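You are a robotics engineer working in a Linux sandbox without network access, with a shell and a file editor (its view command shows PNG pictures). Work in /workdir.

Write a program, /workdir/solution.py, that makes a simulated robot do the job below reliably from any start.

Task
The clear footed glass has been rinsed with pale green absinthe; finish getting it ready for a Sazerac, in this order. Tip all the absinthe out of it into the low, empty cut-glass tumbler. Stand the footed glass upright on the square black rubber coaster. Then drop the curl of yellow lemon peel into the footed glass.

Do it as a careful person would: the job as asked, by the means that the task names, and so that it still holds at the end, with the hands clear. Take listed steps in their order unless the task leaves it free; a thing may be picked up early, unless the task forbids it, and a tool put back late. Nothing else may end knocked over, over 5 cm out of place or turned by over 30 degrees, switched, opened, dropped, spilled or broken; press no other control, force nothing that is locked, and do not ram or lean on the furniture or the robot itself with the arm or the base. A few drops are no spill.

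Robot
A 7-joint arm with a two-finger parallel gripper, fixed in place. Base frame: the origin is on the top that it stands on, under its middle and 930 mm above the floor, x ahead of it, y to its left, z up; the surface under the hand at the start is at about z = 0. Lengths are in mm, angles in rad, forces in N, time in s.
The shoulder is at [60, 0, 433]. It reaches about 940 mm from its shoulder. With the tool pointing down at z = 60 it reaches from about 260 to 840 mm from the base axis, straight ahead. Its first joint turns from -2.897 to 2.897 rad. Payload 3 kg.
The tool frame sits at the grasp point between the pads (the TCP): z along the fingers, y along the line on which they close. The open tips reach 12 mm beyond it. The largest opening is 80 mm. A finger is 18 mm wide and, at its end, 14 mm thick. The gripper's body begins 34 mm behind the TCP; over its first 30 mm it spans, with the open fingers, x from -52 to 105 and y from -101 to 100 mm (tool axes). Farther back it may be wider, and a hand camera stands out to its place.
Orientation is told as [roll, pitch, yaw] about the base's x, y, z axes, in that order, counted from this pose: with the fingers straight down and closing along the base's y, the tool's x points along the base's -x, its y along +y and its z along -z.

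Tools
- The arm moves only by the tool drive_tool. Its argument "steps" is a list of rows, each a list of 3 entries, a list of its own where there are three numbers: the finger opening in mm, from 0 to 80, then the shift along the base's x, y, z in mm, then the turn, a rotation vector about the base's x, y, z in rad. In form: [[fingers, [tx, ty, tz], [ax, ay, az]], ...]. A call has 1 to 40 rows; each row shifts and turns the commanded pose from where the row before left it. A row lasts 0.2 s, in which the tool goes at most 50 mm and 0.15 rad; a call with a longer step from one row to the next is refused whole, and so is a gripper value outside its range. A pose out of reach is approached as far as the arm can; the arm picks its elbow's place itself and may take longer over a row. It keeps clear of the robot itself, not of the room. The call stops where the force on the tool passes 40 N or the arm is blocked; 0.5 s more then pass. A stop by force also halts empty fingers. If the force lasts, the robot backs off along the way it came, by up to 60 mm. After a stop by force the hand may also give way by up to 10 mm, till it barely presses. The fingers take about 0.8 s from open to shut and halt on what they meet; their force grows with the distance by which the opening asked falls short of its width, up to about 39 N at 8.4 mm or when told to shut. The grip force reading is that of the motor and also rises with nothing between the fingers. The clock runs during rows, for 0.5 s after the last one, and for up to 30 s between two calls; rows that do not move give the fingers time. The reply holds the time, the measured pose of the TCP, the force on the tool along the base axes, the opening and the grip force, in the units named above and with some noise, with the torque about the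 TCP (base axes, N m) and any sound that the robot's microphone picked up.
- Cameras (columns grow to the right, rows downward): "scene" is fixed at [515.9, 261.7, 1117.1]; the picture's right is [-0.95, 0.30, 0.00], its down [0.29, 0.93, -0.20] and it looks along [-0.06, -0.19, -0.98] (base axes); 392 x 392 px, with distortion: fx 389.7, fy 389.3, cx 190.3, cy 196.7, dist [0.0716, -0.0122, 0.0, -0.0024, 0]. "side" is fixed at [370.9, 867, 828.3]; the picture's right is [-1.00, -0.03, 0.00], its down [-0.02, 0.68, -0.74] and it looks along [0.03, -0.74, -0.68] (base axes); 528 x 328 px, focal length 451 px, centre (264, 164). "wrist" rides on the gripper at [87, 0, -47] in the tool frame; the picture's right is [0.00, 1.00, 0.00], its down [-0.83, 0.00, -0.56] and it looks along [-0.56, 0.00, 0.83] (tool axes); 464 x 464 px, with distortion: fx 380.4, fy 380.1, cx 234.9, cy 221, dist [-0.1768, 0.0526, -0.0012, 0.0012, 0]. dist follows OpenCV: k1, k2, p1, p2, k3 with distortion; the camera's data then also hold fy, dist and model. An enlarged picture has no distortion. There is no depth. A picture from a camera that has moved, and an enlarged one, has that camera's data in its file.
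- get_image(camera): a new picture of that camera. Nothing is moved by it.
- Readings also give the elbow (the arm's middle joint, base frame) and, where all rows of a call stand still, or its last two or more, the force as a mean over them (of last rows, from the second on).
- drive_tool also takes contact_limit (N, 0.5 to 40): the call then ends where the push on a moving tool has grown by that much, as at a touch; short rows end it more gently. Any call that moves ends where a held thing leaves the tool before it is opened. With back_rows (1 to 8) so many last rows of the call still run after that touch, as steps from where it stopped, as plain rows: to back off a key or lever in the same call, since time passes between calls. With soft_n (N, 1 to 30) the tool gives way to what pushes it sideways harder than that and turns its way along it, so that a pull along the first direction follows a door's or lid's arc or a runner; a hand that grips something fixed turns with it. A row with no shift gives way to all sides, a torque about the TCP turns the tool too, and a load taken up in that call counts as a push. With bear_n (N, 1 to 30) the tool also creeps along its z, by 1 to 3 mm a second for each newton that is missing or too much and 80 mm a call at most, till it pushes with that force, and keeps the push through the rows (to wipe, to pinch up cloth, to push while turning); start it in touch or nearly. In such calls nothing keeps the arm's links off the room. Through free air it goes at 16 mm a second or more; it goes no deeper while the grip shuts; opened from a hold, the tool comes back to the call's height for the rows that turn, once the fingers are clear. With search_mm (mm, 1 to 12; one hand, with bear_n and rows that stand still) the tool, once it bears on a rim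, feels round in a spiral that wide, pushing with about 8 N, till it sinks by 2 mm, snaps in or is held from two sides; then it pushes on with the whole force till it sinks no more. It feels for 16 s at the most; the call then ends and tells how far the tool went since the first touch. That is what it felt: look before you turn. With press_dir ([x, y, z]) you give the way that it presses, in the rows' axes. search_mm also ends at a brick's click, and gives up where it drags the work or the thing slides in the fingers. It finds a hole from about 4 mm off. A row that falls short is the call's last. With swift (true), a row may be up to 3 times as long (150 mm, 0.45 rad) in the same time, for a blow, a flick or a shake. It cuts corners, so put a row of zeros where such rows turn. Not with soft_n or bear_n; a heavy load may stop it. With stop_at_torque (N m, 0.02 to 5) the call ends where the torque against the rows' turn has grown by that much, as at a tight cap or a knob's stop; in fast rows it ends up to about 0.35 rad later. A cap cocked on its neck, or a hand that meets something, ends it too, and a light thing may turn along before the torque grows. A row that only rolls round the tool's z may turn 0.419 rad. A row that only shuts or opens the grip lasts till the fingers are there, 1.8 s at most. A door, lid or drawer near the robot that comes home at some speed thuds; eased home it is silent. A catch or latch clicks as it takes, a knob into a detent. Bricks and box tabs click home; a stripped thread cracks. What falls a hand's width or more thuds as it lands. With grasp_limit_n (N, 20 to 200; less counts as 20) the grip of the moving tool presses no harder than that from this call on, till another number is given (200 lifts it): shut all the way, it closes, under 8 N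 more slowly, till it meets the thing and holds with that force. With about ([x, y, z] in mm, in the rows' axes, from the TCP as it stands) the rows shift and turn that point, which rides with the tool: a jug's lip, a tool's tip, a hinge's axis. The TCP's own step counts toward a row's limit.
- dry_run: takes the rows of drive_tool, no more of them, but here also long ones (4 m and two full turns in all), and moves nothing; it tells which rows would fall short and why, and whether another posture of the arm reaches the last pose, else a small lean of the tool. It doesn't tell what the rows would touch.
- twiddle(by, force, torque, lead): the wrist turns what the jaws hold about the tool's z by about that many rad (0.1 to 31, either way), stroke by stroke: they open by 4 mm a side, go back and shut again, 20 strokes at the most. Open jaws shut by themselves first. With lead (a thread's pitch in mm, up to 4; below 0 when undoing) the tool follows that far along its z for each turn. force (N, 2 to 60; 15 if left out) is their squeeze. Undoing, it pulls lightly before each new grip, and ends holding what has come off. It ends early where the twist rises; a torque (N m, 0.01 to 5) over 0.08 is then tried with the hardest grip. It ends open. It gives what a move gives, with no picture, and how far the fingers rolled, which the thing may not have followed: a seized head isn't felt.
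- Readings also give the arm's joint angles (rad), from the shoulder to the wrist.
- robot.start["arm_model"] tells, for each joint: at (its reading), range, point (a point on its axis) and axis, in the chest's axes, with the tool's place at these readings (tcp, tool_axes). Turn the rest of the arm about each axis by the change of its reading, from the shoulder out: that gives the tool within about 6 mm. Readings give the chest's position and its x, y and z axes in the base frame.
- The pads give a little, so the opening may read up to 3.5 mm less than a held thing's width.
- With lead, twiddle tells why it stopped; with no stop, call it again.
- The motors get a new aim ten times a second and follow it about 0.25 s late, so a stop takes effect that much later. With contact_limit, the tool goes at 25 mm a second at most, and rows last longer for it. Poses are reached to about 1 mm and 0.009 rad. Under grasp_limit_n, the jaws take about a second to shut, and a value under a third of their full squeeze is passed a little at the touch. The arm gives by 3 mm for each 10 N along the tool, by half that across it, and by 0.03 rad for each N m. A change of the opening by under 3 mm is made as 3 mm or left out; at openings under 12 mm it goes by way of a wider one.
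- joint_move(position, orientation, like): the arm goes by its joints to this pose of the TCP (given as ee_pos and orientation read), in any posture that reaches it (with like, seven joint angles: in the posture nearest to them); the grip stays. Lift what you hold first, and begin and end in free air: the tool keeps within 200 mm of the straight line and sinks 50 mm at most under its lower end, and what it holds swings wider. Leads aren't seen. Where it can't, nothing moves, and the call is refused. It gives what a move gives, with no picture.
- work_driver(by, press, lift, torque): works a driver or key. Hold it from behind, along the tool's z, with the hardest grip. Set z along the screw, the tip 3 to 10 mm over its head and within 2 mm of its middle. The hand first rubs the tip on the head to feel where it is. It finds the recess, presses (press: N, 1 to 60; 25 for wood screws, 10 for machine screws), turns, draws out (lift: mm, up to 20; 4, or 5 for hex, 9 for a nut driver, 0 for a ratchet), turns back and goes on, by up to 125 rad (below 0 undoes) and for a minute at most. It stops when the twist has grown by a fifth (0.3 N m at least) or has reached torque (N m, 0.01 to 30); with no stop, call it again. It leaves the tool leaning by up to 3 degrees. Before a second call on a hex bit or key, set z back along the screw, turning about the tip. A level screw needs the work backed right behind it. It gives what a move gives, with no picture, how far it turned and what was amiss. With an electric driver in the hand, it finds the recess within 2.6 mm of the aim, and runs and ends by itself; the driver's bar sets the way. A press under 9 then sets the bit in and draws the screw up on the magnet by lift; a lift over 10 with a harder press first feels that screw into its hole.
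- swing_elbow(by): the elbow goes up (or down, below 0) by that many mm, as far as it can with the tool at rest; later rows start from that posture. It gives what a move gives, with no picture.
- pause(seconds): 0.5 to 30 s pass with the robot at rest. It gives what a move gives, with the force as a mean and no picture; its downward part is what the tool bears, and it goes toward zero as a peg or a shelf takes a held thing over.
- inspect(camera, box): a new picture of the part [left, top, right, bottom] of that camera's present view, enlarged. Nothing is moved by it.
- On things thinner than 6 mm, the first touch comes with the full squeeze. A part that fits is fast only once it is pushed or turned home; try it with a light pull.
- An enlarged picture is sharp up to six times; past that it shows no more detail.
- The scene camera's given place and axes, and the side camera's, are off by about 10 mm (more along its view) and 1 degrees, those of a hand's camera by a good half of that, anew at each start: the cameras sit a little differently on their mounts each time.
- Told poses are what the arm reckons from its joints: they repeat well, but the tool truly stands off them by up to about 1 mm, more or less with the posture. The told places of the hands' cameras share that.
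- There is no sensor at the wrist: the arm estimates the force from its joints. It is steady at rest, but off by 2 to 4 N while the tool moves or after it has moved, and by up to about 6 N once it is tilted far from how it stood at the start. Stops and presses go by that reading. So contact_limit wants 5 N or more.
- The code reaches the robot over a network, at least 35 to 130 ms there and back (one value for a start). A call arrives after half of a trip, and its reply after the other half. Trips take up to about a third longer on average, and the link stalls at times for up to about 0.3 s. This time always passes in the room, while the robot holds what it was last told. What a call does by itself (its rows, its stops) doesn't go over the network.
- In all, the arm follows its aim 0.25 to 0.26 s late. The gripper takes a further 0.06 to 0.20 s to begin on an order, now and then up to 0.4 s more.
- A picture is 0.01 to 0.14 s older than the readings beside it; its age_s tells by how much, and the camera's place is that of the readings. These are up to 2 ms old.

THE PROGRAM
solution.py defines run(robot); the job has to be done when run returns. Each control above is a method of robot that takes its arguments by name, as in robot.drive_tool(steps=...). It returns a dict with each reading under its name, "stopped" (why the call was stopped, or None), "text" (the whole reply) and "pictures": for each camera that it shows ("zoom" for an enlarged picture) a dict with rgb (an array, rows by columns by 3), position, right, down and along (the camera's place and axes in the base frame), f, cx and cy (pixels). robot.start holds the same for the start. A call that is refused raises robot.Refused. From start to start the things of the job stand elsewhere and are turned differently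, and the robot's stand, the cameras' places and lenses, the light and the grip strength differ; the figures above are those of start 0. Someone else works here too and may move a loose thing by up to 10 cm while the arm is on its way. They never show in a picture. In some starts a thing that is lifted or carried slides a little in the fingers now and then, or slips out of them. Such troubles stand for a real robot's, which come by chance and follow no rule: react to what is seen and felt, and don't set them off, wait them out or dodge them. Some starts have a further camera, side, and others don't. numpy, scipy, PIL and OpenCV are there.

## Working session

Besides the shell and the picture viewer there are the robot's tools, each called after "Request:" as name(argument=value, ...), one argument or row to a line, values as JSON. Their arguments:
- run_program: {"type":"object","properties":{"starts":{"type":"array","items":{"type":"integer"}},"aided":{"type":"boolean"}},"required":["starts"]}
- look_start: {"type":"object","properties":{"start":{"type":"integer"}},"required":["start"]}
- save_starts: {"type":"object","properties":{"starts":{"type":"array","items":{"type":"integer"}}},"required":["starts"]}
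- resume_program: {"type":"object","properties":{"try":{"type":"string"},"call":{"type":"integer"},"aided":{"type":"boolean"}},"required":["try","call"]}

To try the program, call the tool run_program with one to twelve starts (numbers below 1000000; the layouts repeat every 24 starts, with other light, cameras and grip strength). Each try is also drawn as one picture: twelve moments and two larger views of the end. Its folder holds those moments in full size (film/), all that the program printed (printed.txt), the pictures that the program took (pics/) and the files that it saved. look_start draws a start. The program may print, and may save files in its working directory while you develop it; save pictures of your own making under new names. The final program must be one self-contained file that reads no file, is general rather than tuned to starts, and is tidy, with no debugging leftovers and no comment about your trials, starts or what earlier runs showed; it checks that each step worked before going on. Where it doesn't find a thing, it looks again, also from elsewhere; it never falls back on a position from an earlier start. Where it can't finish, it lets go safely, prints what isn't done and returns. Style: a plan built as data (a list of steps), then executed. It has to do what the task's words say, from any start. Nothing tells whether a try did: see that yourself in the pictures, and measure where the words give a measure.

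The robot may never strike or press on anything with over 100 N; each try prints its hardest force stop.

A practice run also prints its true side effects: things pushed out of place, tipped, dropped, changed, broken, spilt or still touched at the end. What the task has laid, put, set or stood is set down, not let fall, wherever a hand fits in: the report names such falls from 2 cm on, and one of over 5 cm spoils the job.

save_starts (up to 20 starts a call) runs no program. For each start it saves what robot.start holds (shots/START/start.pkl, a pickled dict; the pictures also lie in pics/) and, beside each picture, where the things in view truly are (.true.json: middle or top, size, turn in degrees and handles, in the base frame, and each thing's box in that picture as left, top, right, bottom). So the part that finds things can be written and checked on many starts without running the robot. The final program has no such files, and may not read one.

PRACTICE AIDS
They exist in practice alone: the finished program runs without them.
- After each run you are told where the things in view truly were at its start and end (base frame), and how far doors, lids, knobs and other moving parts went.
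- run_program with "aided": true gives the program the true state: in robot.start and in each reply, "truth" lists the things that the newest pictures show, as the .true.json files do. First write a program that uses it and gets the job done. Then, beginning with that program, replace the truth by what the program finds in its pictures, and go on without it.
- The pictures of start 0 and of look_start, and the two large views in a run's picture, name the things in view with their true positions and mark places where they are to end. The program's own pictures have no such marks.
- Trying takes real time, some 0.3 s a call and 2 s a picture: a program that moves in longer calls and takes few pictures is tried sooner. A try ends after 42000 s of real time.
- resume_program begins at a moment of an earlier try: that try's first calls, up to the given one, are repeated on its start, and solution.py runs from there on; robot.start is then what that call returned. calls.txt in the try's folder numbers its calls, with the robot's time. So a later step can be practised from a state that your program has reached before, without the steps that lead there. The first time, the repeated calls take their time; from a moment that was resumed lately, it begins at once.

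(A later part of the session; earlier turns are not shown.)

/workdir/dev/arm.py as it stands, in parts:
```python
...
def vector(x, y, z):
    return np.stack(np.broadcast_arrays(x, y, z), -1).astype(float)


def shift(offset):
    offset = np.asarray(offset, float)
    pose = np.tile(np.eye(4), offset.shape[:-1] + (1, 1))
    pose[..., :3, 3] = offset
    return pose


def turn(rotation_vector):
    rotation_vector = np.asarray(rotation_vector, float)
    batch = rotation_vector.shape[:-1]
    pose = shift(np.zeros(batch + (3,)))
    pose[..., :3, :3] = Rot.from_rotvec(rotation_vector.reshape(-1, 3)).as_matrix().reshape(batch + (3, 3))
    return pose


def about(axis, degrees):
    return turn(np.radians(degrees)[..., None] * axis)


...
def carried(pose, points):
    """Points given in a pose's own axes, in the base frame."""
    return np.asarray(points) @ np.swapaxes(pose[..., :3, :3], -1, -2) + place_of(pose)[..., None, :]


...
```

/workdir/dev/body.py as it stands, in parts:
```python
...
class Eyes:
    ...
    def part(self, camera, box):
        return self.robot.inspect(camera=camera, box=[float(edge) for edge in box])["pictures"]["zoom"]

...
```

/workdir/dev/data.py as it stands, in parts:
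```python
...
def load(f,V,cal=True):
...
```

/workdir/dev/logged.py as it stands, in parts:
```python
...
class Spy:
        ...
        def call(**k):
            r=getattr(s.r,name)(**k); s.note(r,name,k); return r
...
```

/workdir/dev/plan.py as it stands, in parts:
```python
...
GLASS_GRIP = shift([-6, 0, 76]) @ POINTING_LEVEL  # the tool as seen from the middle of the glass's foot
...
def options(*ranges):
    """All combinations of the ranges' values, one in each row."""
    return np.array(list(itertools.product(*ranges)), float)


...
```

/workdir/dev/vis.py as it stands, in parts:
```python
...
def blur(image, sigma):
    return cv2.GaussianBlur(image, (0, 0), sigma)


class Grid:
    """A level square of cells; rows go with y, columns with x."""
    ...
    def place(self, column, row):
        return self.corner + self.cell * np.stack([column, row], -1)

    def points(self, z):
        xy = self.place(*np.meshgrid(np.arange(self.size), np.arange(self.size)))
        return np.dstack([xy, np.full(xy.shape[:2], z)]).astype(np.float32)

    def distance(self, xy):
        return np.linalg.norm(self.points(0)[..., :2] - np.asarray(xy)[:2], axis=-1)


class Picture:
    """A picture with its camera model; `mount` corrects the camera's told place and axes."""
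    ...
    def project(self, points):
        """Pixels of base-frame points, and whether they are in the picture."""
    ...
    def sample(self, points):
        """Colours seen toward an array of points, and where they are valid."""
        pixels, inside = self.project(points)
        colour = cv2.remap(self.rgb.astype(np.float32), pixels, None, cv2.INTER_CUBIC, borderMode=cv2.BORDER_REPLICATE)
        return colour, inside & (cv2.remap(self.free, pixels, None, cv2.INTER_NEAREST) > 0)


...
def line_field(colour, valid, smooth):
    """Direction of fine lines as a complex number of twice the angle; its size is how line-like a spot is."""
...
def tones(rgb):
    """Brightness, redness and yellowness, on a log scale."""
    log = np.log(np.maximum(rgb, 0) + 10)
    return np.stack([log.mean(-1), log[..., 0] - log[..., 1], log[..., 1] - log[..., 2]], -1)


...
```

View /workdir/pics/m.png

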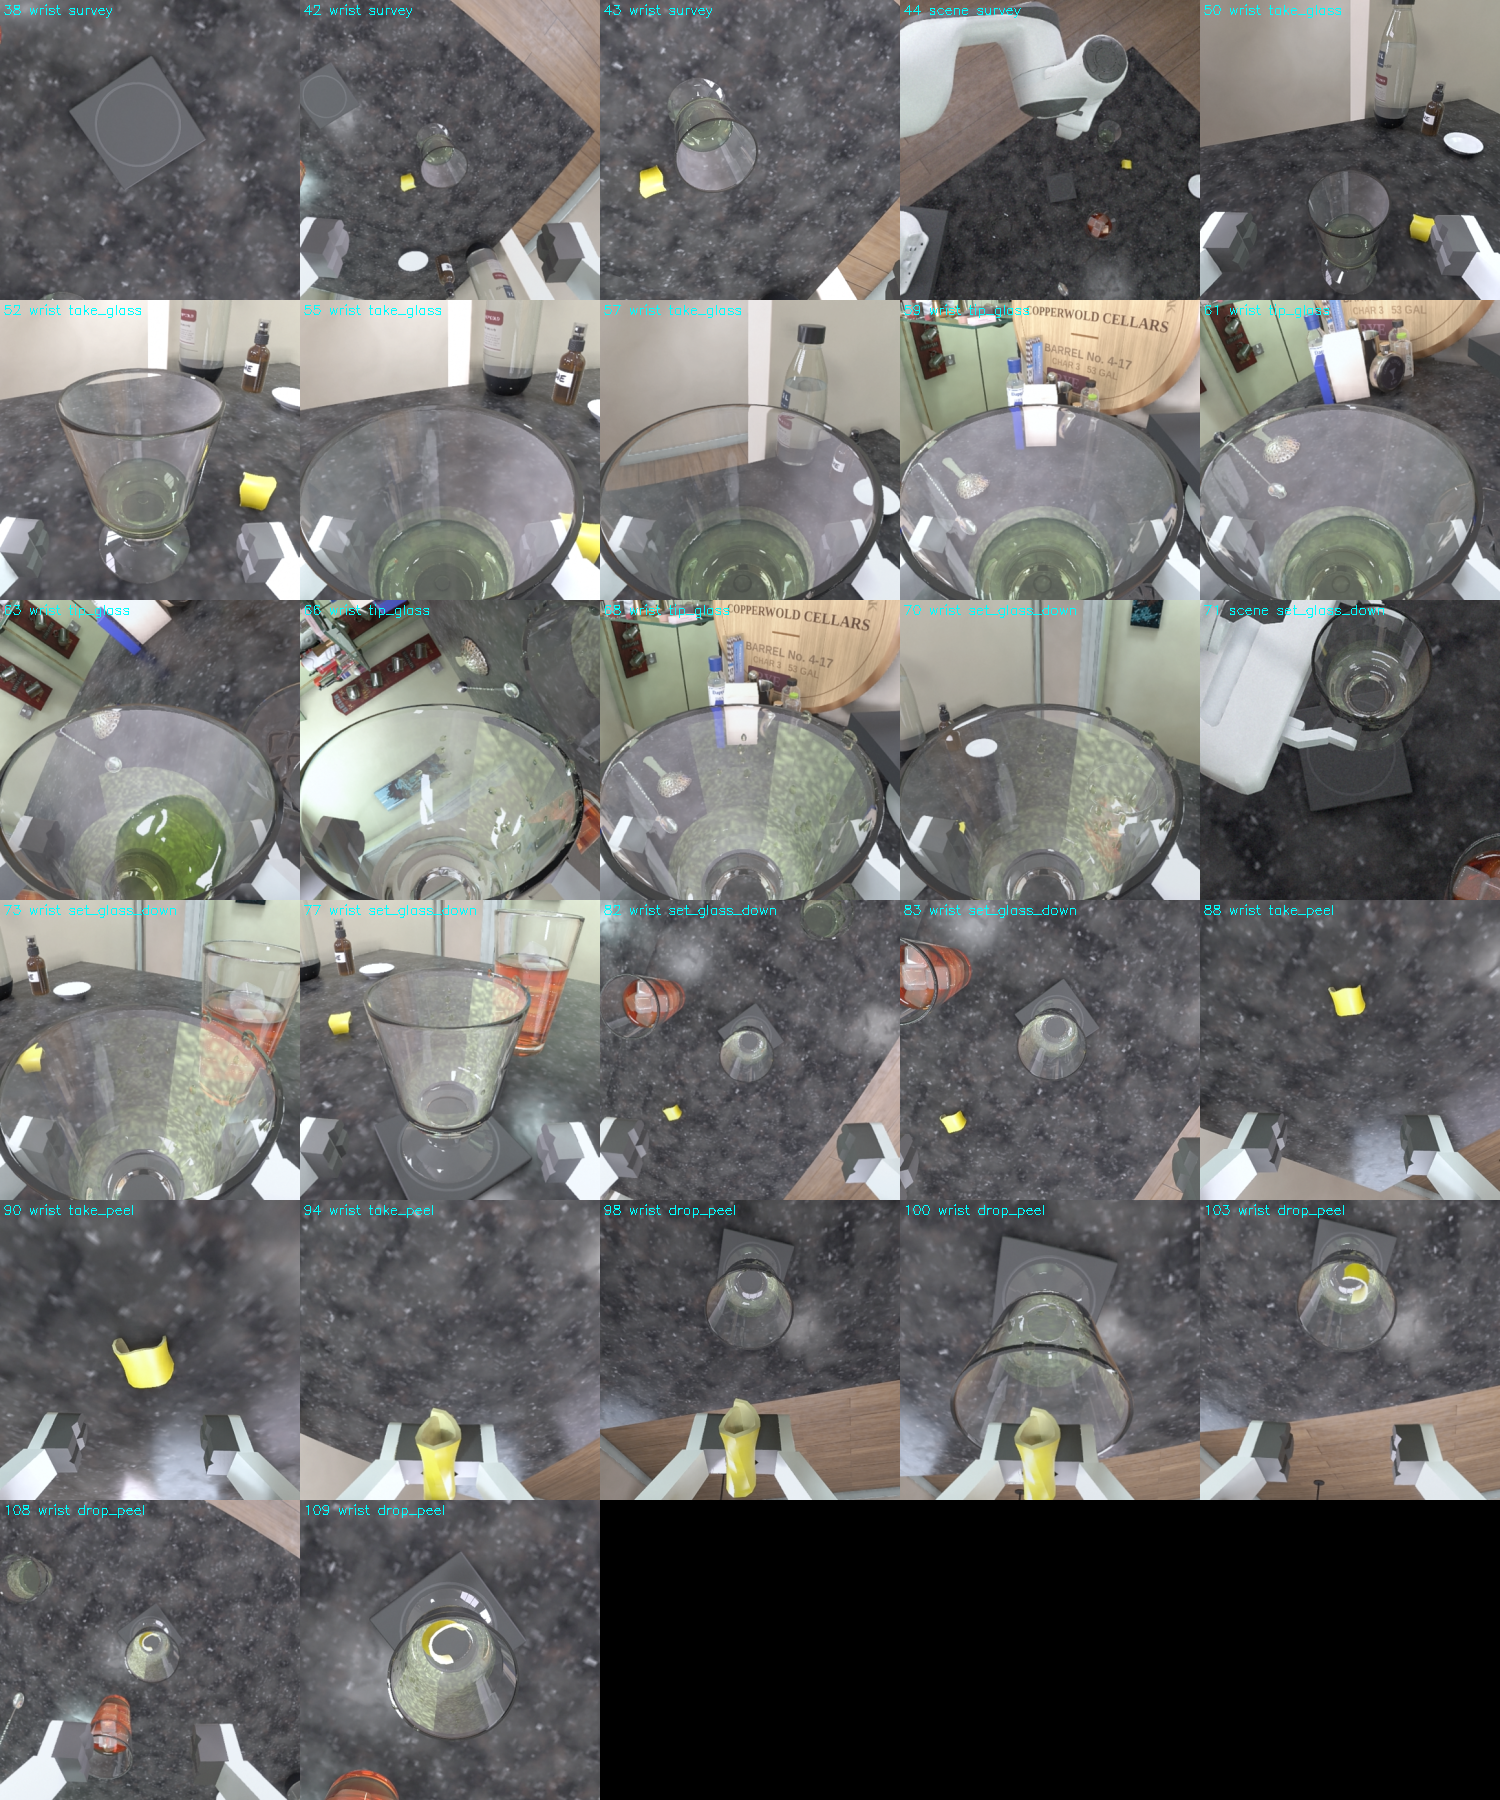

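```bash
cd /workdir; cat > dev/rec.py <<'EOF'
"""Recorded runs as lists of calls with Picture objects and the truth known at each call."""
import sys; sys.path.insert(0,'/workdir/dev')
import glob,pickle,numpy as np
np.set_printoptions(precision=1,suppress=True,linewidth=170)
NAMES={'footed glass':'G','cut-glass tumbler':'T','rubber coaster':'C','lemon peel':'P','mixing glass':'M'}
def runs(pat,V):
    for f in sorted(glob.glob('/workdir/runs/'+pat),key=lambda f:(int(f.split('start')[1]),f)):
        try: D=pickle.load(open(f+'/d.pkl','rb'))
        except FileNotFoundError: continue
        T={}; state={}
        for i,c in enumerate(D['calls']):
            T={**T,**{NAMES[t['name']]:t for t in c.get('truth',[]) if t['name'] in NAMES}}; c['T']=T; c['i']=i
            if 'ee_pos' in c: state={k:c[k] for k in('ee_pos','orientation','grip_width','finger_force','joint angles')}
            c.update(state); cam=c['args'].get('camera'); c['cam']=cam
            c['pic']=V.Picture(list(c['pictures'].values())[0],D['mounts'][cam]) if cam else None
        yield int(f.split('start')[1]),D
EOF
cat > dev/sq.py <<'EOF'
from rec import *
import vis as V, cv2, time
from vis import *
def square_votes(picture, centre, half):
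    grid=Grid(centre,half+70,1.0); colour,valid=picture.sample(grid.points(4))
    field=line_field(colour,valid,2)
    light=tones(colour)[...,0]; grain=blur(np.abs(blur(light,0.8)-blur(light,3.0)),1.5)
    smooth=np.clip(1.3-1.5*grain/np.median(grain[valid]),-0.2,1)*valid
    y,x=np.mgrid[-70:71,-70:71]; best=[]
    for a in np.radians(np.arange(0,90,3)):
        p=(x+1j*y)*np.exp(-1j*a); u,v=np.abs(p.real),np.abs(p.imag); m=np.maximum(u,v)
        band=np.clip(2-np.abs(m-44),0,1); k=band*np.sign(u-v)*np.exp(2j*a)/band.sum()
        e=sum(cv2.filter2D(np.ascontiguousarray(part(field),np.float32),-1,part(k).astype(np.float32),borderType=cv2.BORDER_CONSTANT) for part in(np.real,np.imag))
        ins=(m<41)&(np.hypot(x,y)>39)|(np.hypot(x,y)<33); out=(m>47)&(m<56)
        s=cv2.filter2D(smooth.astype(np.float32),-1,(ins/ins.sum()-out/out.sum()).astype(np.float32),borderType=cv2.BORDER_CONSTANT)
        best.append([e,s])
    return grid,np.array(best)
if __name__=='__main__':
  for s,D in runs(sys.argv[1],V):
    for c in D['calls']:
        if c['pic'] is None or 'C' not in c['T']: continue
        C=np.array(c['T']['C']['centre']); px,ins=c['pic'].project(C[None].astype(float)); n=c['pic'].rgb.shape[0]
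        if not(ins[0] and px.min()>n*.15 and px.max()<n*.85) or c['cam']=='scene' and c['name']=='get_image': continue
        on=np.linalg.norm(np.array(c['T']['G']['centre'][:2])-C[:2])<20
        if not on and c['name']!='inspect': continue
        t=time.time(); g,b=square_votes(c['pic'],C[:2],110); out=[]
        for v in(b[:,0].max(0),b[:,1].max(0),(b[:,0]+b[:,1]).max(0)):
            d=g.distance(C); r,k=np.unravel_index(np.argmax(v*(d<12)),v.shape); out.append(f"{v[r,k]:.2f}/{v[d>12].max():.2f} e{np.linalg.norm(g.place(k,r)-C[:2]):.1f}")
        print(s,c['i'],c['cam'],c['who'][0][:10],'ON' if on else '  ',int(c['pic'].told_place[2]),*out,sep='  ')
EOF
cd dev; python3 sq.py '01[01]_*'
```

```text
0  27  wrist  survey      439  0.72/0.38 e1.4  0.63/0.51 e1.0  1.33/0.81 e1.0
0  33  wrist  survey      439  0.80/0.39 e1.0  0.73/0.62 e1.4  1.52/0.95 e1.0
0  50  wrist  take_glass      273  0.53/0.34 e1.0  0.50/0.61 e1.0  1.02/0.86 e1.0
0  71  scene  set_glass_  ON  1117  0.39/0.51 e11.7  0.00/0.73 e254.6  0.14/1.11 e11.7
0  77  wrist  set_glass_  ON  169  0.51/0.37 e1.0  0.20/0.29 e3.2  0.68/0.56 e1.0
0  82  wrist  set_glass_  ON  439  0.42/0.43 e2.0  0.01/0.25 e254.6  0.27/0.47 e2.0
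0  83  wrist  set_glass_  ON  439  0.46/0.42 e2.0  0.03/0.26 e254.6  0.31/0.45 e2.0
1  22  wrist  survey      439  0.65/0.48 e1.0  0.77/0.62 e1.0  1.41/0.97 e1.0
1  27  wrist  survey      440  0.77/0.43 e1.4  0.80/0.68 e1.0  1.56/1.03 e1.0
1  48  wrist  take_glass      271  0.69/0.38 e1.4  0.68/0.80 e2.8  1.35/1.05 e2.2
1  58  wrist  take_glass      271  0.69/0.38 e1.4  0.67/0.79 e2.8  1.34/1.05 e1.4
1  63  wrist  find_lost      440  0.73/0.40 e1.0  0.71/0.66 e1.0  1.41/0.89 e1.0
1  68  wrist  take_glass      271  0.70/0.38 e1.4  0.68/0.76 e2.8  1.36/1.02 e2.2
1  78  wrist  take_glass      272  0.70/0.39 e1.4  0.67/0.76 e2.8  1.36/1.02 e1.4
1  83  wrist  find_lost      440  0.74/0.41 e1.0  0.71/0.65 e1.4  1.43/0.90 e1.0
1  88  wrist  take_glass      272  0.69/0.38 e1.4  0.67/0.76 e2.8  1.35/1.02 e2.2
3  12  scene  survey      1034  0.78/0.40 e1.0  0.70/0.57 e1.0  1.48/0.91 e1.0
3  37  wrist  survey      440  0.79/0.38 e1.4  0.71/0.58 e1.0  1.48/0.90 e1.4
3  70  scene  set_glass_  ON  1034  0.29/0.52 e11.7  0.00/0.68 e254.6  0.20/0.98 e11.7
3  82  wrist  set_glass_  ON  439  0.54/0.40 e2.2  0.06/0.56 e6.7  0.58/0.58 e3.2
3  83  wrist  set_glass_  ON  439  0.56/0.39 e2.2  0.06/0.51 e5.4  0.60/0.52 e2.2
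3  98  wrist  drop_peel  ON  286  0.49/0.32 e2.2  0.12/0.44 e4.1  0.60/0.54 e3.2
3  100  wrist  drop_peel  ON  186  0.39/0.40 e11.4  0.23/0.49 e5.8  0.59/0.77 e2.2
3  103  wrist  drop_peel  ON  286  0.49/0.32 e2.8  0.04/0.48 e4.1  0.51/0.58 e2.8
3  108  wrist  drop_peel  ON  440  0.51/0.40 e1.4  0.04/0.57 e9.0  0.47/0.71 e1.4
3  109  wrist  drop_peel  ON  440  0.54/0.38 e1.4  0.03/0.27 e9.0  0.47/0.50 e2.2
4  12  scene  survey      1058  0.68/0.40 e1.0  0.71/0.61 e1.0  1.38/0.92 e1.0
4  38  wrist  survey      440  0.76/0.42 e1.4  0.71/0.60 e0.0  1.46/0.95 e1.0
4  108  scene  set_glass_  ON  1058  0.39/0.48 e2.2  0.29/0.59 e1.4  0.60/0.87 e1.4
4  114  wrist  set_glass_  ON  158  0.54/0.37 e1.0  0.19/0.47 e7.1  0.70/0.66 e2.2
4  120  wrist  set_glass_  ON  440  0.43/0.34 e1.0  0.07/0.42 e2.2  0.49/0.55 e1.0
4  121  wrist  set_glass_  ON  440  0.45/0.34 e1.0  0.07/0.43 e11.2  0.49/0.58 e1.0
5  12  scene  survey      1076  0.64/0.39 e1.0  0.75/0.63 e0.0  1.38/0.89 e0.0
5  38  wrist  survey      440  0.81/0.40 e0.0  0.78/0.65 e0.0  1.58/0.94 e0.0
5  71  scene  set_glass_  ON  1076  0.38/0.50 e1.0  0.27/0.65 e1.0  0.63/0.88 e0.0
5  77  wrist  set_glass_  ON  163  0.35/0.36 e2.0  0.28/0.40 e4.1  0.61/0.58 e3.0
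5  82  wrist  set_glass_  ON  440  0.52/0.39 e1.0  0.11/0.42 e4.1  0.61/0.53 e1.4
5  83  wrist  set_glass_  ON  440  0.56/0.37 e1.0  0.14/0.42 e4.1  0.67/0.54 e1.4
5  98  wrist  drop_peel  ON  286  0.55/0.38 e2.0  0.12/0.47 e6.1  0.64/0.60 e2.2
5  100  wrist  drop_peel  ON  186  0.66/0.45 e2.2  0.22/0.28 e5.4  0.88/0.61 e3.2
5  103  wrist  drop_peel  ON  286  0.55/0.38 e2.0  0.02/0.48 e7.1  0.54/0.62 e2.2
5  108  wrist  drop_peel  ON  439  0.42/0.40 e0.0  0.08/0.30 e1.4  0.49/0.46 e1.0
5  109  wrist  drop_peel  ON  439  0.48/0.41 e0.0  0.07/0.31 e1.4  0.54/0.44 e1.0
6  32  wrist  survey      440  0.74/0.37 e0.0  0.70/0.59 e1.0  1.41/0.86 e1.0
6  43  wrist  survey      439  0.72/0.37 e0.0  0.70/0.60 e1.0  1.39/0.85 e0.0
6  70  scene  set_glass_  ON  1009  0.26/0.44 e11.7  0.34/0.80 e11.3  0.43/1.19 e11.7
6  76  wrist  set_glass_  ON  168  0.36/0.33 e3.2  0.15/0.40 e1.0  0.49/0.62 e1.4
6  82  wrist  set_glass_  ON  440  0.34/0.43 e1.4  0.01/0.27 e254.6  0.22/0.50 e1.4
6  83  wrist  set_glass_  ON  440  0.36/0.43 e1.4  0.00/0.29 e254.6  0.23/0.47 e1.4
6  98  wrist  drop_peel  ON  286  0.35/0.34 e1.4  0.08/0.29 e7.6  0.38/0.54 e2.2
6  100  wrist  drop_peel  ON  186  0.60/0.47 e2.2  0.23/0.41 e7.3  0.82/0.60 e3.2
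6  103  wrist  drop_peel  ON  286  0.33/0.33 e2.2  0.04/0.28 e7.2  0.32/0.51 e2.2
6  108  wrist  drop_peel  ON  440  0.49/0.38 e1.4  0.01/0.31 e8.1  0.45/0.59 e1.4
6  109  wrist  drop_peel  ON  440  0.53/0.37 e2.0  0.00/0.25 e8.1  0.48/0.57 e2.0
7  8  scene  survey      1035  0.77/0.39 e1.0  0.74/0.63 e1.0  1.49/0.92 e0.0
7  27  wrist  survey      440  0.73/0.39 e0.0  0.70/0.57 e1.0  1.39/0.90 e0.0
7  70  scene  set_glass_  ON  1035  0.51/0.48 e1.0  0.42/0.43 e3.0  0.90/0.75 e0.0
7  76  wrist  set_glass_  ON  165  0.44/0.40 e5.1  0.26/0.40 e6.1  0.70/0.63 e5.0
7  82  wrist  set_glass_  ON  440  0.40/0.42 e2.0  0.04/0.29 e11.7  0.32/0.59 e1.4
7  83  wrist  set_glass_  ON  440  0.43/0.41 e2.0  0.01/0.31 e11.7  0.35/0.52 e2.2
7  99  wrist  drop_peel  ON  286  0.43/0.35 e1.4  0.07/0.32 e5.0  0.48/0.44 e1.4
7  101  wrist  drop_peel  ON  185  0.39/0.39 e11.0  0.23/0.36 e5.8  0.57/0.57 e2.2
7  104  wrist  drop_peel  ON  285  0.43/0.33 e1.0  0.03/0.30 e5.1  0.44/0.44 e1.4
7  109  wrist  drop_peel  ON  440  0.51/0.39 e1.0  0.15/0.36 e3.6  0.63/0.50 e1.4
7  110  wrist  drop_peel  ON  440  0.56/0.40 e1.0  0.12/0.22 e1.4  0.65/0.47 e1.0
8  11  scene  survey      1088  0.61/0.35 e1.4  0.72/0.62 e1.0  1.32/0.90 e1.0
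8  22  wrist  survey      439  0.79/0.38 e1.0  0.71/0.60 e0.0  1.49/0.87 e1.0
14  9  scene  survey      1039  0.81/0.45 e1.4  0.76/0.63 e0.0  1.56/0.95 e1.4
14  33  wrist  survey      439  0.81/0.38 e1.4  0.77/0.60 e1.0  1.56/0.92 e1.0
14  75  scene  set_glass_  ON  1039  0.52/0.45 e1.0  0.19/0.52 e11.4  0.68/0.67 e1.4
14  78  scene  set_glass_  ON  1039  0.47/0.46 e1.0  0.09/0.65 e11.3  0.48/0.78 e2.2
14  82  wrist  set_glass_  ON  165  0.38/0.38 e1.0  0.23/0.39 e1.0  0.61/0.59 e1.0
14  85  scene  set_glass_  ON  1039  0.67/0.39 e1.4  0.08/0.31 e11.7  0.71/0.48 e1.4
14  90  wrist  set_glass_  ON  439  0.29/0.41 e2.0  0.00/0.36 e254.6  0.23/0.61 e3.2
14  91  wrist  set_glass_  ON  440  0.31/0.40 e1.4  -0.01/0.35 e254.6  0.23/0.56 e1.0
14  95  wrist  find_lost  ON  440  0.50/0.40 e2.8  0.15/0.36 e7.8  0.61/0.59 e3.6
14  96  wrist  find_lost  ON  440  0.52/0.39 e2.8  0.14/0.36 e3.2  0.64/0.57 e2.8
```

```bash
cd /workdir/dev; cat > sq.py <<'EOF'
from rec import *
import vis as V, cv2, time
from vis import *
def hide_glass(p,xy):
    prof=[(6,30),(30,20),(50,30),(62,31),(76,32),(90,33),(105,35),(116,36)]
    a=np.radians(np.arange(0,360,15))
    for part in ([(4,35),(26,13)],[(26,13),(54,32),(120,39.5)]):
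        pts=np.concatenate([np.c_[xy[0]+r*np.cos(a),xy[1]+r*np.sin(a),a*0+z] for z,r in part])
        cv2.fillConvexPoly(p.free,cv2.convexHull(p.project(pts)[0].astype(np.int32)),0)
def square_votes(picture, centre, half):
    grid=Grid(centre,half+70,1.0); colour,valid=picture.sample(grid.points(4))
    field=line_field(colour,valid,2)
    light=tones(colour)[...,0]; grain=blur(np.abs(blur(light,0.7)-blur(light,2.0)),1.5)
    seen=ndimage.minimum_filter(valid,5)
    smooth=np.clip(-np.log2(grain/np.median(grain[valid]))*1.5-1.5,-1,1)*seen
    y,x=np.mgrid[-70:71,-70:71]; best=[]
    for a in np.radians(np.arange(0,90,3)):
        p=(x+1j*y)*np.exp(-1j*a); u,v=np.abs(p.real),np.abs(p.imag); m=np.maximum(u,v)
        band=np.clip(2-np.abs(m-44),0,1); k=band*np.sign(u-v)*np.exp(2j*a)/band.sum()
        e=sum(cv2.filter2D(np.ascontiguousarray(part(field),np.float32),-1,part(k).astype(np.float32),borderType=cv2.BORDER_CONSTANT) for part in(np.real,np.imag))
        ins=(m<40)&(np.abs(np.hypot(x,y)-36.5)>4)
        s=cv2.filter2D(smooth.astype(np.float32),-1,(ins/ins.sum()).astype(np.float32),borderType=cv2.BORDER_CONSTANT)
        best.append([e,s])
    return grid,np.array(best),colour*np.where(valid,1,.5)[...,None],smooth
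if __name__=='__main__':
  ims=[]
  for s,D in runs(sys.argv[1],V):
    for c in D['calls']:
        if c['pic'] is None or 'C' not in c['T']: continue
        C=np.array(c['T']['C']['centre']); px,ins=c['pic'].project(C[None].astype(float)); n=c['pic'].rgb.shape[0]
        if not(ins[0] and px.min()>n*.15 and px.max()<n*.9) or c['cam']=='scene': continue
        G=np.array(c['T']['G']['centre']); on=np.linalg.norm(G[:2]-C[:2])<20 and G[2]<66
        if not on or c['who'][0]=='drop_peel' and c['name']!='inspect' or c['name']!='inspect' and c['pic'].told_place[2]>400: continue
        hide_glass(c['pic'],G)
        t=time.time(); g,b,col,sm=square_votes(c['pic'],C[:2],110); out=[]
        for v in(b[:,0].max(0),b[:,1].max(0),(b[:,0]+b[:,1]).max(0),(b[:,0]+2*b[:,1]).max(0)):
            d=g.distance(C); r,k=np.unravel_index(np.argmax(np.where(d<10,v,-9)),v.shape); out.append(f"{v[r,k]:.2f}/{v[d>10].max():.2f} e{np.linalg.norm(g.place(k,r)-C[:2]):.1f}")
        print(s,c['i'],c['cam'],c['who'][0][:10],int(c['pic'].told_place[2]),*out,sep='  ')
        ims.append(np.vstack([(255*(np.clip(col,0,255)/255)**.6)[90:-90,90:-90],np.dstack([127+127*sm]*3)[90:-90,90:-90]]).astype(np.uint8))
  while len(ims)%8: ims.append(ims[0]*0)
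  cv2.imwrite('/workdir/pics/m.png',np.vstack([np.hstack(ims[i:i+8]) for i in range(0,len(ims),8)])[...,::-1])
EOF
python3 sq.py '01[01]_*'
```

```text
0  77  wrist  set_glass_  169  0.44/0.29 e3.6  0.01/0.03 e1.4  0.43/0.22 e2.2  0.41/0.18 e2.2
0  83  wrist  set_glass_  439  0.37/0.24 e3.2  0.07/0.02 e1.0  0.42/0.19 e2.2  0.48/0.18 e1.0
3  76  wrist  set_glass_  161  0.27/0.27 e5.0  0.00/0.12 e1.0  0.27/0.23 e1.0  0.27/0.24 e1.0
3  83  wrist  set_glass_  439  0.49/0.26 e2.2  0.04/0.47 e3.2  0.52/0.55 e2.2  0.56/0.99 e3.2
3  98  wrist  drop_peel  286  0.46/0.30 e2.2  0.05/0.27 e2.2  0.51/0.41 e2.2  0.56/0.65 e2.2
3  109  wrist  drop_peel  440  0.44/0.22 e2.2  0.04/0.01 e1.0  0.48/0.19 e2.0  0.53/0.18 e2.0
4  114  wrist  set_glass_  158  0.41/0.26 e1.0  0.02/0.30 e3.6  0.42/0.39 e1.0  0.43/0.65 e2.2
4  121  wrist  set_glass_  440  0.30/0.20 e1.4  0.03/0.02 e0.0  0.32/0.16 e1.0  0.35/0.16 e1.0
5  77  wrist  set_glass_  163  0.37/0.24 e2.2  0.07/0.05 e1.4  0.43/0.23 e1.4  0.49/0.23 e1.4
5  83  wrist  set_glass_  440  0.49/0.27 e1.0  0.06/0.16 e1.4  0.55/0.32 e1.4  0.62/0.48 e1.4
5  98  wrist  drop_peel  286  0.43/0.25 e1.0  0.04/0.09 e3.2  0.46/0.19 e1.4  0.50/0.25 e1.4
5  109  wrist  drop_peel  439  0.46/0.25 e1.0  0.05/0.02 e1.0  0.51/0.20 e1.0  0.56/0.18 e1.0
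6  76  wrist  set_glass_  168  0.35/0.22 e1.0  0.08/0.26 e2.2  0.42/0.33 e1.0  0.50/0.59 e1.0
6  83  wrist  set_glass_  440  0.26/0.31 e0.0  0.09/0.05 e2.0  0.34/0.14 e0.0  0.43/0.18 e0.0
6  98  wrist  drop_peel  286  0.30/0.24 e0.0  0.08/0.03 e1.0  0.38/0.13 e1.0  0.46/0.15 e1.0
6  109  wrist  drop_peel  440  0.42/0.24 e0.0  0.05/0.05 e2.2  0.45/0.17 e1.0  0.49/0.18 e1.4
7  76  wrist  set_glass_  165  0.39/0.29 e4.1  0.04/0.04 e1.0  0.41/0.24 e4.1  0.44/0.24 e2.2
7  83  wrist  set_glass_  440  0.42/0.22 e2.0  0.06/0.03 e2.2  0.48/0.18 e2.0  0.53/0.20 e2.2
7  99  wrist  drop_peel  286  0.43/0.25 e1.0  0.07/0.02 e1.4  0.50/0.18 e1.0  0.56/0.19 e1.4
7  110  wrist  drop_peel  440  0.47/0.26 e1.4  0.04/0.04 e2.2  0.51/0.19 e1.4  0.55/0.20 e1.4
14  82  wrist  set_glass_  165  0.37/0.20 e1.0  0.05/0.06 e2.0  0.42/0.16 e1.0  0.47/0.20 e1.0
14  91  wrist  set_glass_  440  0.21/0.25 e1.4  0.05/0.02 e2.0  0.25/0.10 e1.0  0.30/0.10 e1.0
14  96  wrist  find_lost  440  0.42/0.31 e1.0  0.01/0.00 e2.8  0.42/0.15 e1.0  0.43/0.15 e1.0/workdir/dev/sq.py:15: RuntimeWarning: divide by zero encountered in log2
  smooth=np.clip(-np.log2(grain/np.median(grain[valid]))*1.5-1.5,-1,1)*seen
```

View /workdir/pics/m.png

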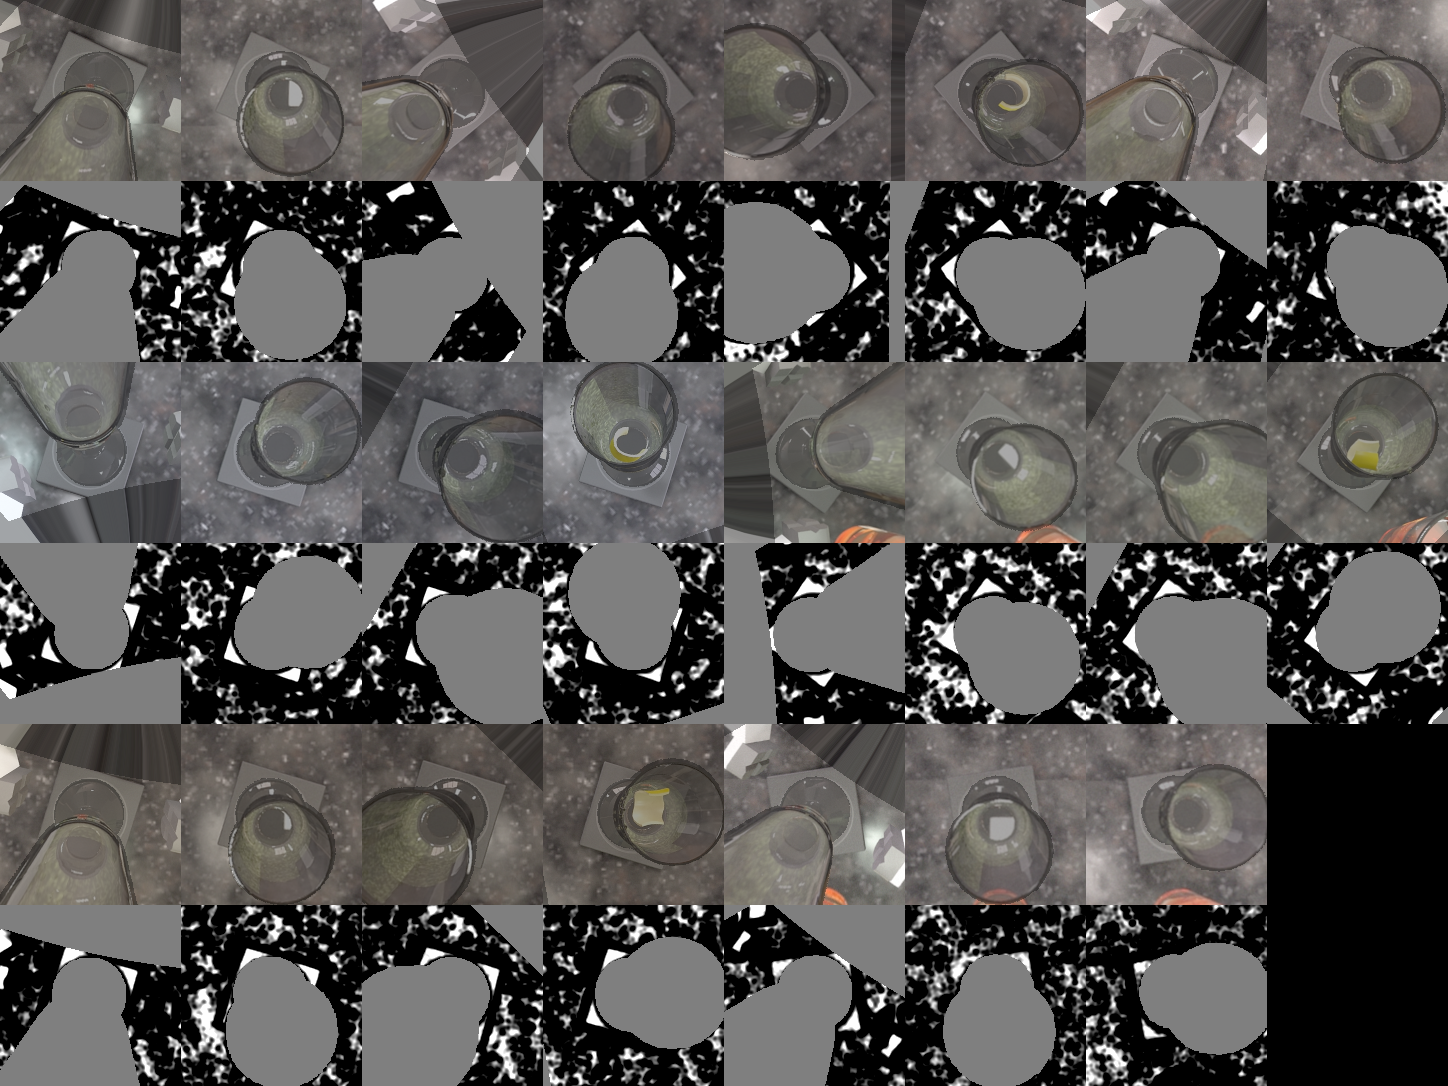

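```bash
cd /workdir/dev; cat > t_rim.py <<'EOF'
from rec import *
import body as B, vis as V
from body import *
RIM=(36.9,115.)
def rim_support(picture, field, glass):
    angle = np.radians(np.arange(0, 361, 4))
    ring = vector(RIM[0]*np.cos(angle), RIM[0]*np.sin(angle), RIM[1])
    pixels, inside = picture.project(carried(glass, ring))
    step = np.diff(pixels[..., 0] + 1j * pixels[..., 1]) + 1e-6
    seen = ndimage.map_coordinates(field, np.moveaxis(pixels[..., 1:, ::-1] + pixels[..., :-1, ::-1], -1, 0) / 2, order=1)
    return -(np.real(seen * np.conj(step / np.abs(step)) ** 2) * inside[..., 1:]).mean(-1)
def fit(picture, guess, spans, pen, sm=0.8):
    spans=np.array(spans,float)
    def moved(c): return guess @ shift(76*Z) @ about(Y, c[..., 3]) @ shift(c[..., :3]-76*Z)
    ppm = picture.focal[0] / np.linalg.norm(carried(guess, [115 * Z]) - picture.told_place)
    field = line_field(picture.rgb.astype(np.float32), np.ones_like(picture.free, bool), sm * ppm)
    ch = options(*(np.linspace(-s, s, 2 * int(np.ceil(s / st)) + 1) for s, st in zip(spans, (1.5, 1.5, 1.5, 2))))
    f=lambda c: rim_support(picture, field, moved(c))-np.abs(c)@pen
    sup = np.concatenate([f(p) for p in np.array_split(ch, 1 + len(ch) // 4000)])
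    free = spans > 0
    fits = [optimize.minimize(lambda x: -f(x * free), s, method="Nelder-Mead", options=dict(initial_simplex=s + np.eye(5, 4, -1), xatol=0.05, fatol=1e-3)) for s in ch[np.argsort(-sup)[:3]]]
    b = min(fits, key=lambda r: r.fun); return b.x*free,-b.fun,moved(b.x*free)
for s,D in runs(sys.argv[1],V):
    base=None; print('start',s)
    for c in D['calls']:
        if c['cam']!='wrist' or c['name']!='get_image': continue
        tool=shift(c['ee_pos'])@turn(Rot.from_euler('xyz',c['orientation']).as_rotvec())@POINTING_DOWN
        G=c['T']['G']; g=tool@np.linalg.inv(GLASS_GRIP); d=carried(np.linalg.inv(g),[G['centre']])[0]-[0,0,58]
        if abs(d[0]-55)<12 and abs(d[1])<15 and abs(d[2])<8:
            x,v,P=fit(c['pic'],g@shift([55,0,0]),(10,10,4,0),np.zeros(4)); print('  ready',c['i'],(x[:3]+[55,0,0]-d),round(v,2)); continue
        if np.linalg.norm(d)>30 or c['grip_width']>75: continue
        if base is None: x,v,base=fit(c['pic'],g,(6,3,4,0),np.zeros(4)); base=np.linalg.inv(g)@base
        x,v,P=fit(c['pic'],g@base,(4,1,20,20),np.array([.02,.02,.002,.004]))
        e=carried(np.linalg.inv(g)@P,[58*Z])[0]-[0,0,58]
        pts=np.array([[a,b,55.] for a in np.linspace(8,20,7) for b in np.linspace(-12,12,9)]); col,ok=c['pic'].sample(carried(P,pts)[None]); t=np.median(tones(col[ok]),0) if ok.any() else np.zeros(3)
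        print('  ',c['i'],c['who'][0][:9],'true',d,f"tilt {G['tilt']:.0f}/{np.degrees(np.arccos(min(P[2,2],1))):.0f}",'w',c['grip_width'],'fit',x,round(v,2),'err',e-d,'green %.2f'%(t[2]-t[1]),ok.sum())
EOF
python3 t_rim.py '01[01]_start[03456]' 
```

```text
start 0
  ready 52 [-1.   1.2  1.3] 0.8
   55 take_glas true [-1.7 -0.1  0.2] tilt 0/0 w 69.2 fit [0. 0. 0. 0.] 0.8 err [-0.1  0.8  0.6] green 0.27 63
   57 take_glas true [-1.2 -2.3 -1.5] tilt 5/1 w 69.9 fit [-0.   0.2 -1.9 -1. ] 0.83 err [-0.2  3.3  0.4] green 0.28 63
   59 tip_glass true [-1.3  0.   0.6] tilt 2/2 w 69.2 fit [ 0.  -0.1  0.3 -0.5] 0.74 err [-0.3  0.6  0.5] green 0.30 63
   61 tip_glass true [-2.1 -0.1  0.2] tilt 13/13 w 69.2 fit [ 0.  -0.3 -0.7 -0.1] 0.78 err [ 0.4  0.5 -0.1] green 0.29 63
   63 tip_glass true [-2.  -1.3  0.5] tilt 47/46 w 69.2 fit [ 0.  -0.7 -0.2 -2.1] 0.77 err [0.9 1.4 0.1] green 0.85 63
   66 tip_glass true [-1.9  0.1  0.2] tilt 116/116 w 68.8 fit [ 0.  -0.5  0.4 -0.9] 0.82 err [0.4 0.2 1. ] green 0.07 63
   68 tip_glass true [-0.9 -0.8  0.8] tilt 2/1 w 68.8 fit [ 0.  -0.4  0.8 -0.9] 0.67 err [-0.6  1.1  0.8] green 0.16 63
   70 set_glass true [-1.4 -0.5  0.7] tilt 2/1 w 68.8 fit [ 0.  -0.6 -0.1 -1.5] 0.69 err [ 0.   0.7 -0. ] green 0.18 63
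   73 set_glass true [-1.9 -0.9  0.6] tilt 2/1 w 68.8 fit [ 0.  -0.1  1.1 -1.3] 0.64 err [0.5 1.6 1.3] green 0.20 63
  ready 77 [-6.9  0.4  1.9] 0.68
start 3
  ready 51 [1.2 0.  0.1] 0.86
   54 take_glas true [-3.5 -0.5  0.4] tilt 0/4 w 68.4 fit [-0.   0.   0.6  3.9] 0.54 err [1.9 2.  0.1] green 0.24 63
   56 take_glas true [-2.7  0.1  0.6] tilt 0/4 w 68.4 fit [-0.   0.3  1.2  3.9] 0.57 err [1.1 1.7 0.4] green 0.23 63
   58 tip_glass true [-2.7 -0.3  0.5] tilt 4/4 w 68.4 fit [-0.  -0.6  0.1  0.1] 0.49 err [ 2.3  1.2 -0.7] green 0.23 63
   60 tip_glass true [-2.8 -0.2  0.4] tilt 11/12 w 68.4 fit [-0.   0.   0.6  4.1] 0.55 err [1.2 1.7 0. ] green 0.25 63
   62 tip_glass true [-2.9 -0.3  0.9] tilt 44/46 w 68.4 fit [ 0.  -0.4  0.2  4. ] 0.52 err [ 1.3  1.4 -0.9] green 0.77 63
   65 tip_glass true [-2.8  0.5  0.6] tilt 113/113 w 68.4 fit [ 0.  -1.   0.2  0. ] 0.5 err [ 2.5  0.  -0.6] green 0.06 63
   67 tip_glass true [-2.7  0.6  0.2] tilt 4/0 w 68.4 fit [-0.   0.   1.3  4.3] 0.45 err [1.  0.9 0.9] green 0.09 63
   69 set_glass true [-3.1  0.4  0.5] tilt 5/0 w 68.4 fit [ 0.  -0.4  1.7  4.8] 0.53 err [1.3 0.7 1.1] green 0.10 63
   72 set_glass true [-3.5  0.8  0.2] tilt 5/0 w 68.4 fit [ 0.1 -0.1  1.4  4.4] 0.52 err [1.9 0.6 1. ] green 0.12 63
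  ready 76 [11.2 -0.6 -1.7] 0.69
start 4
  ready 89 [-0.7  0.4  1.5] 0.78
   92 take_glas true [-0.8 -0.4  0.5] tilt 0/0 w 69.0 fit [0. 0. 0. 0.] 0.61 err [ 0.  -0.2  0.5] green 0.27 63
   94 take_glas true [-1.1 -0.2  3.4] tilt 1/2 w 68.3 fit [ 0.   0.   3.6 -2.1] 0.61 err [ 0.8 -0.4  1.1] green 0.27 63
   96 tip_glass true [-1.7  1.   3.5] tilt 2/1 w 68.3 fit [ 0.  -0.2  3.7 -1.8] 0.59 err [ 1.4 -1.7  1.2] green 0.26 63
   98 tip_glass true [-1.5  0.3  2.9] tilt 13/13 w 68.3 fit [ 0.  -0.7  2.2 -0.8] 0.61 err [ 1.  -1.5  0.4] green 0.26 63
   100 tip_glass true [-2.2  0.6  3.6] tilt 46/47 w 68.3 fit [-0.  -0.6  2.4 -1.1] 0.57 err [ 1.7 -1.7 -0.3] green 0.29 63
   103 tip_glass true [-1.3  1.3  9.5] tilt 111/115 w 67.0 fit [ 0.   0.3  9.8 -2.8] 0.39 err [ 1.  -1.5  1.3] green 0.07 63
   105 tip_glass true [-1.4  1.6  8.6] tilt 4/0 w 67.0 fit [-0.   0.  10.3 -2.6] 0.34 err [ 1.  -2.1  2.6] green 0.08 63
   107 set_glass true [-1.7  1.7  8.5] tilt 5/6 w 67.0 fit [ 0.   0.  11.1  4.6] 0.39 err [ 0.4 -2.2  3.6] green 0.12 63
   110 set_glass true [-1.9  0.3  9.6] tilt 2/20 w 66.6 fit [-0.  -0.  18.3 18.8] 0.47 err [ 1.2 -0.9  9.7] green 0.13 63
start 5
  ready 52 [-0.5  0.1  1.4] 0.88
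   55 take_glas true [-0.6  0.   0.9] tilt 0/0 w 68.4 fit [0. 0. 0. 0.] 0.73 err [ 0.7 -0.7 -0.2] green 0.23 63
   57 take_glas true [-0.5  0.   0.5] tilt 0/0 w 68.4 fit [ 0.  -0.   0.1 -0. ] 0.79 err [ 0.6 -0.7  0.3] green 0.22 63
   59 tip_glass true [-0.8 -0.4  1. ] tilt 2/2 w 68.4 fit [ 0.  -0.   1.1  0.4] 0.64 err [ 0.7 -0.2  0.7] green 0.29 63
   61 tip_glass true [-0.6 -0.3  1.2] tilt 12/13 w 68.4 fit [0.  0.3 0.2 0.7] 0.66 err [ 0.4 -0.1 -0.4] green 0.28 63
   63 tip_glass true [-0.4 -0.   0.5] tilt 46/47 w 68.4 fit [-0.   0.1  0.3  0.6] 0.72 err [ 0.3 -0.5  0.5] green 0.63 63
   66 tip_glass true [-0.9 -0.7  0.7] tilt 115/116 w 68.4 fit [ 0.  -0.2  1.3 -0. ] 0.75 err [ 0.9 -0.2  1.2] green 0.08 63
   68 tip_glass true [-0.8 -0.1  1.1] tilt 2/2 w 68.4 fit [-0.1 -0.1  1.4 -0. ] 0.59 err [ 0.8 -0.6  1. ] green 0.07 63
   70 set_glass true [-0.5  0.2  1.5] tilt 2/2 w 68.4 fit [ 0.1 -0.   0.7  0.1] 0.65 err [ 0.6 -0.9 -0.1] green 0.10 63
   73 set_glass true [-0.7 -0.3  0.5] tilt 2/2 w 68.4 fit [ 0.1 -0.2 -0.4  0.1] 0.6 err [ 0.7 -0.6 -0.3] green 0.10 63
  ready 77 [ 3.7 -0.7  0.2] 0.73
start 6
  ready 51 [ 0.4 -0.1  1.6] 0.9
   54 take_glas true [-0.5  0.1  0.1] tilt 0/0 w 67.7 fit [0. 0. 0. 0.] 0.76 err [ 0.4 -0.1  1.1] green 0.29 63
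   56 take_glas true [-0.9 -0.2  0.5] tilt 0/0 w 67.7 fit [ 0.  -0.3  0.3 -0.2] 0.77 err [ 0.9 -0.1  1. ] green 0.29 63
   58 tip_glass true [-1.5  0.8  1. ] tilt 1/1 w 67.7 fit [ 0.   0.2 -0.8  0. ] 0.74 err [ 1.4 -0.6 -0.6] green 0.32 63
   60 tip_glass true [-1.1  0.  -0.2] tilt 12/12 w 67.7 fit [-0.  -0.  -0.3 -0.2] 0.71 err [ 1.  -0.1  1.1] green 0.34 63
   62 tip_glass true [-0.9 -0.  -0.3] tilt 46/46 w 67.7 fit [-0.  -0.  -0.1 -0.4] 0.72 err [ 0.9 -0.   1.4] green 0.09 63
   65 tip_glass true [-1.4  0.8  0.9] tilt 115/115 w 67.7 fit [-0.  -0.1 -0.6 -0.7] 0.7 err [ 1.5 -0.9 -0.3] green 0.21 63
   67 tip_glass true [-1.6 -0.3  0.2] tilt 1/1 w 67.5 fit [-0.  -0.3 -0.4 -0.1] 0.67 err [1.5 0.  0.6] green 0.20 63
   69 set_glass true [-1.9  0.1 -0.1] tilt 2/2 w 67.5 fit [ 0.   0.  -0.8  0. ] 0.59 err [ 1.8 -0.1  0.4] green 0.17 63
   72 set_glass true [-1.  -0.4  0.2] tilt 2/2 w 67.5 fit [ 0.  -0.  -0.2  0.1] 0.61 err [0.9 0.4 0.7] green 0.17 63
  ready 76 [-2.2 -0.8  1.4] 0.75
```

```bash
cd /workdir/dev; cat > t_rim2.py <<'EOF'
from rec import *
import vis as V
from body import *
ims=[]
for s,D in runs('011_start[34]',V):
    print(s,D['mounts'])
    for c in D['calls']:
        if (s,c['i']) not in((3,54),(3,69),(3,76),(4,92),(4,110),(4,114)): continue
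        G=c['T']['G']; im=(255*(c['pic'].rgb/255)**.7).astype(np.uint8); a=np.radians(np.arange(0,360,6))
        for z,r,col in((58,38.3,(255,0,0)),(57,36.2,(0,255,0))):
            px,ins=c['pic'].project(np.array(G['centre'])+vector(r*np.cos(a),r*np.sin(a),z))
            for p in px[ins]: cv2.circle(im,tuple(int(round(v)) for v in p),1,col,-1)
        ims.append(im)
cv2.imwrite('/workdir/pics/m.png',np.vstack([np.hstack(ims[i:i+3]) for i in range(0,len(ims),3)])[...,::-1])
EOF
python3 t_rim2.py
```

```text
3 {'scene': array([ -1.1,  -1.8, -12.4,   0. ,   0. ,   0. ]), 'wrist': array([-2.5,  0.7,  9.8,  0. ,  0. ,  0. ])}
4 {'scene': array([-5.3, -3.9, -3.1, -0. ,  0. ,  0. ]), 'wrist': array([3.7, 4.5, 6. , 0. , 0. , 0. ])}
```

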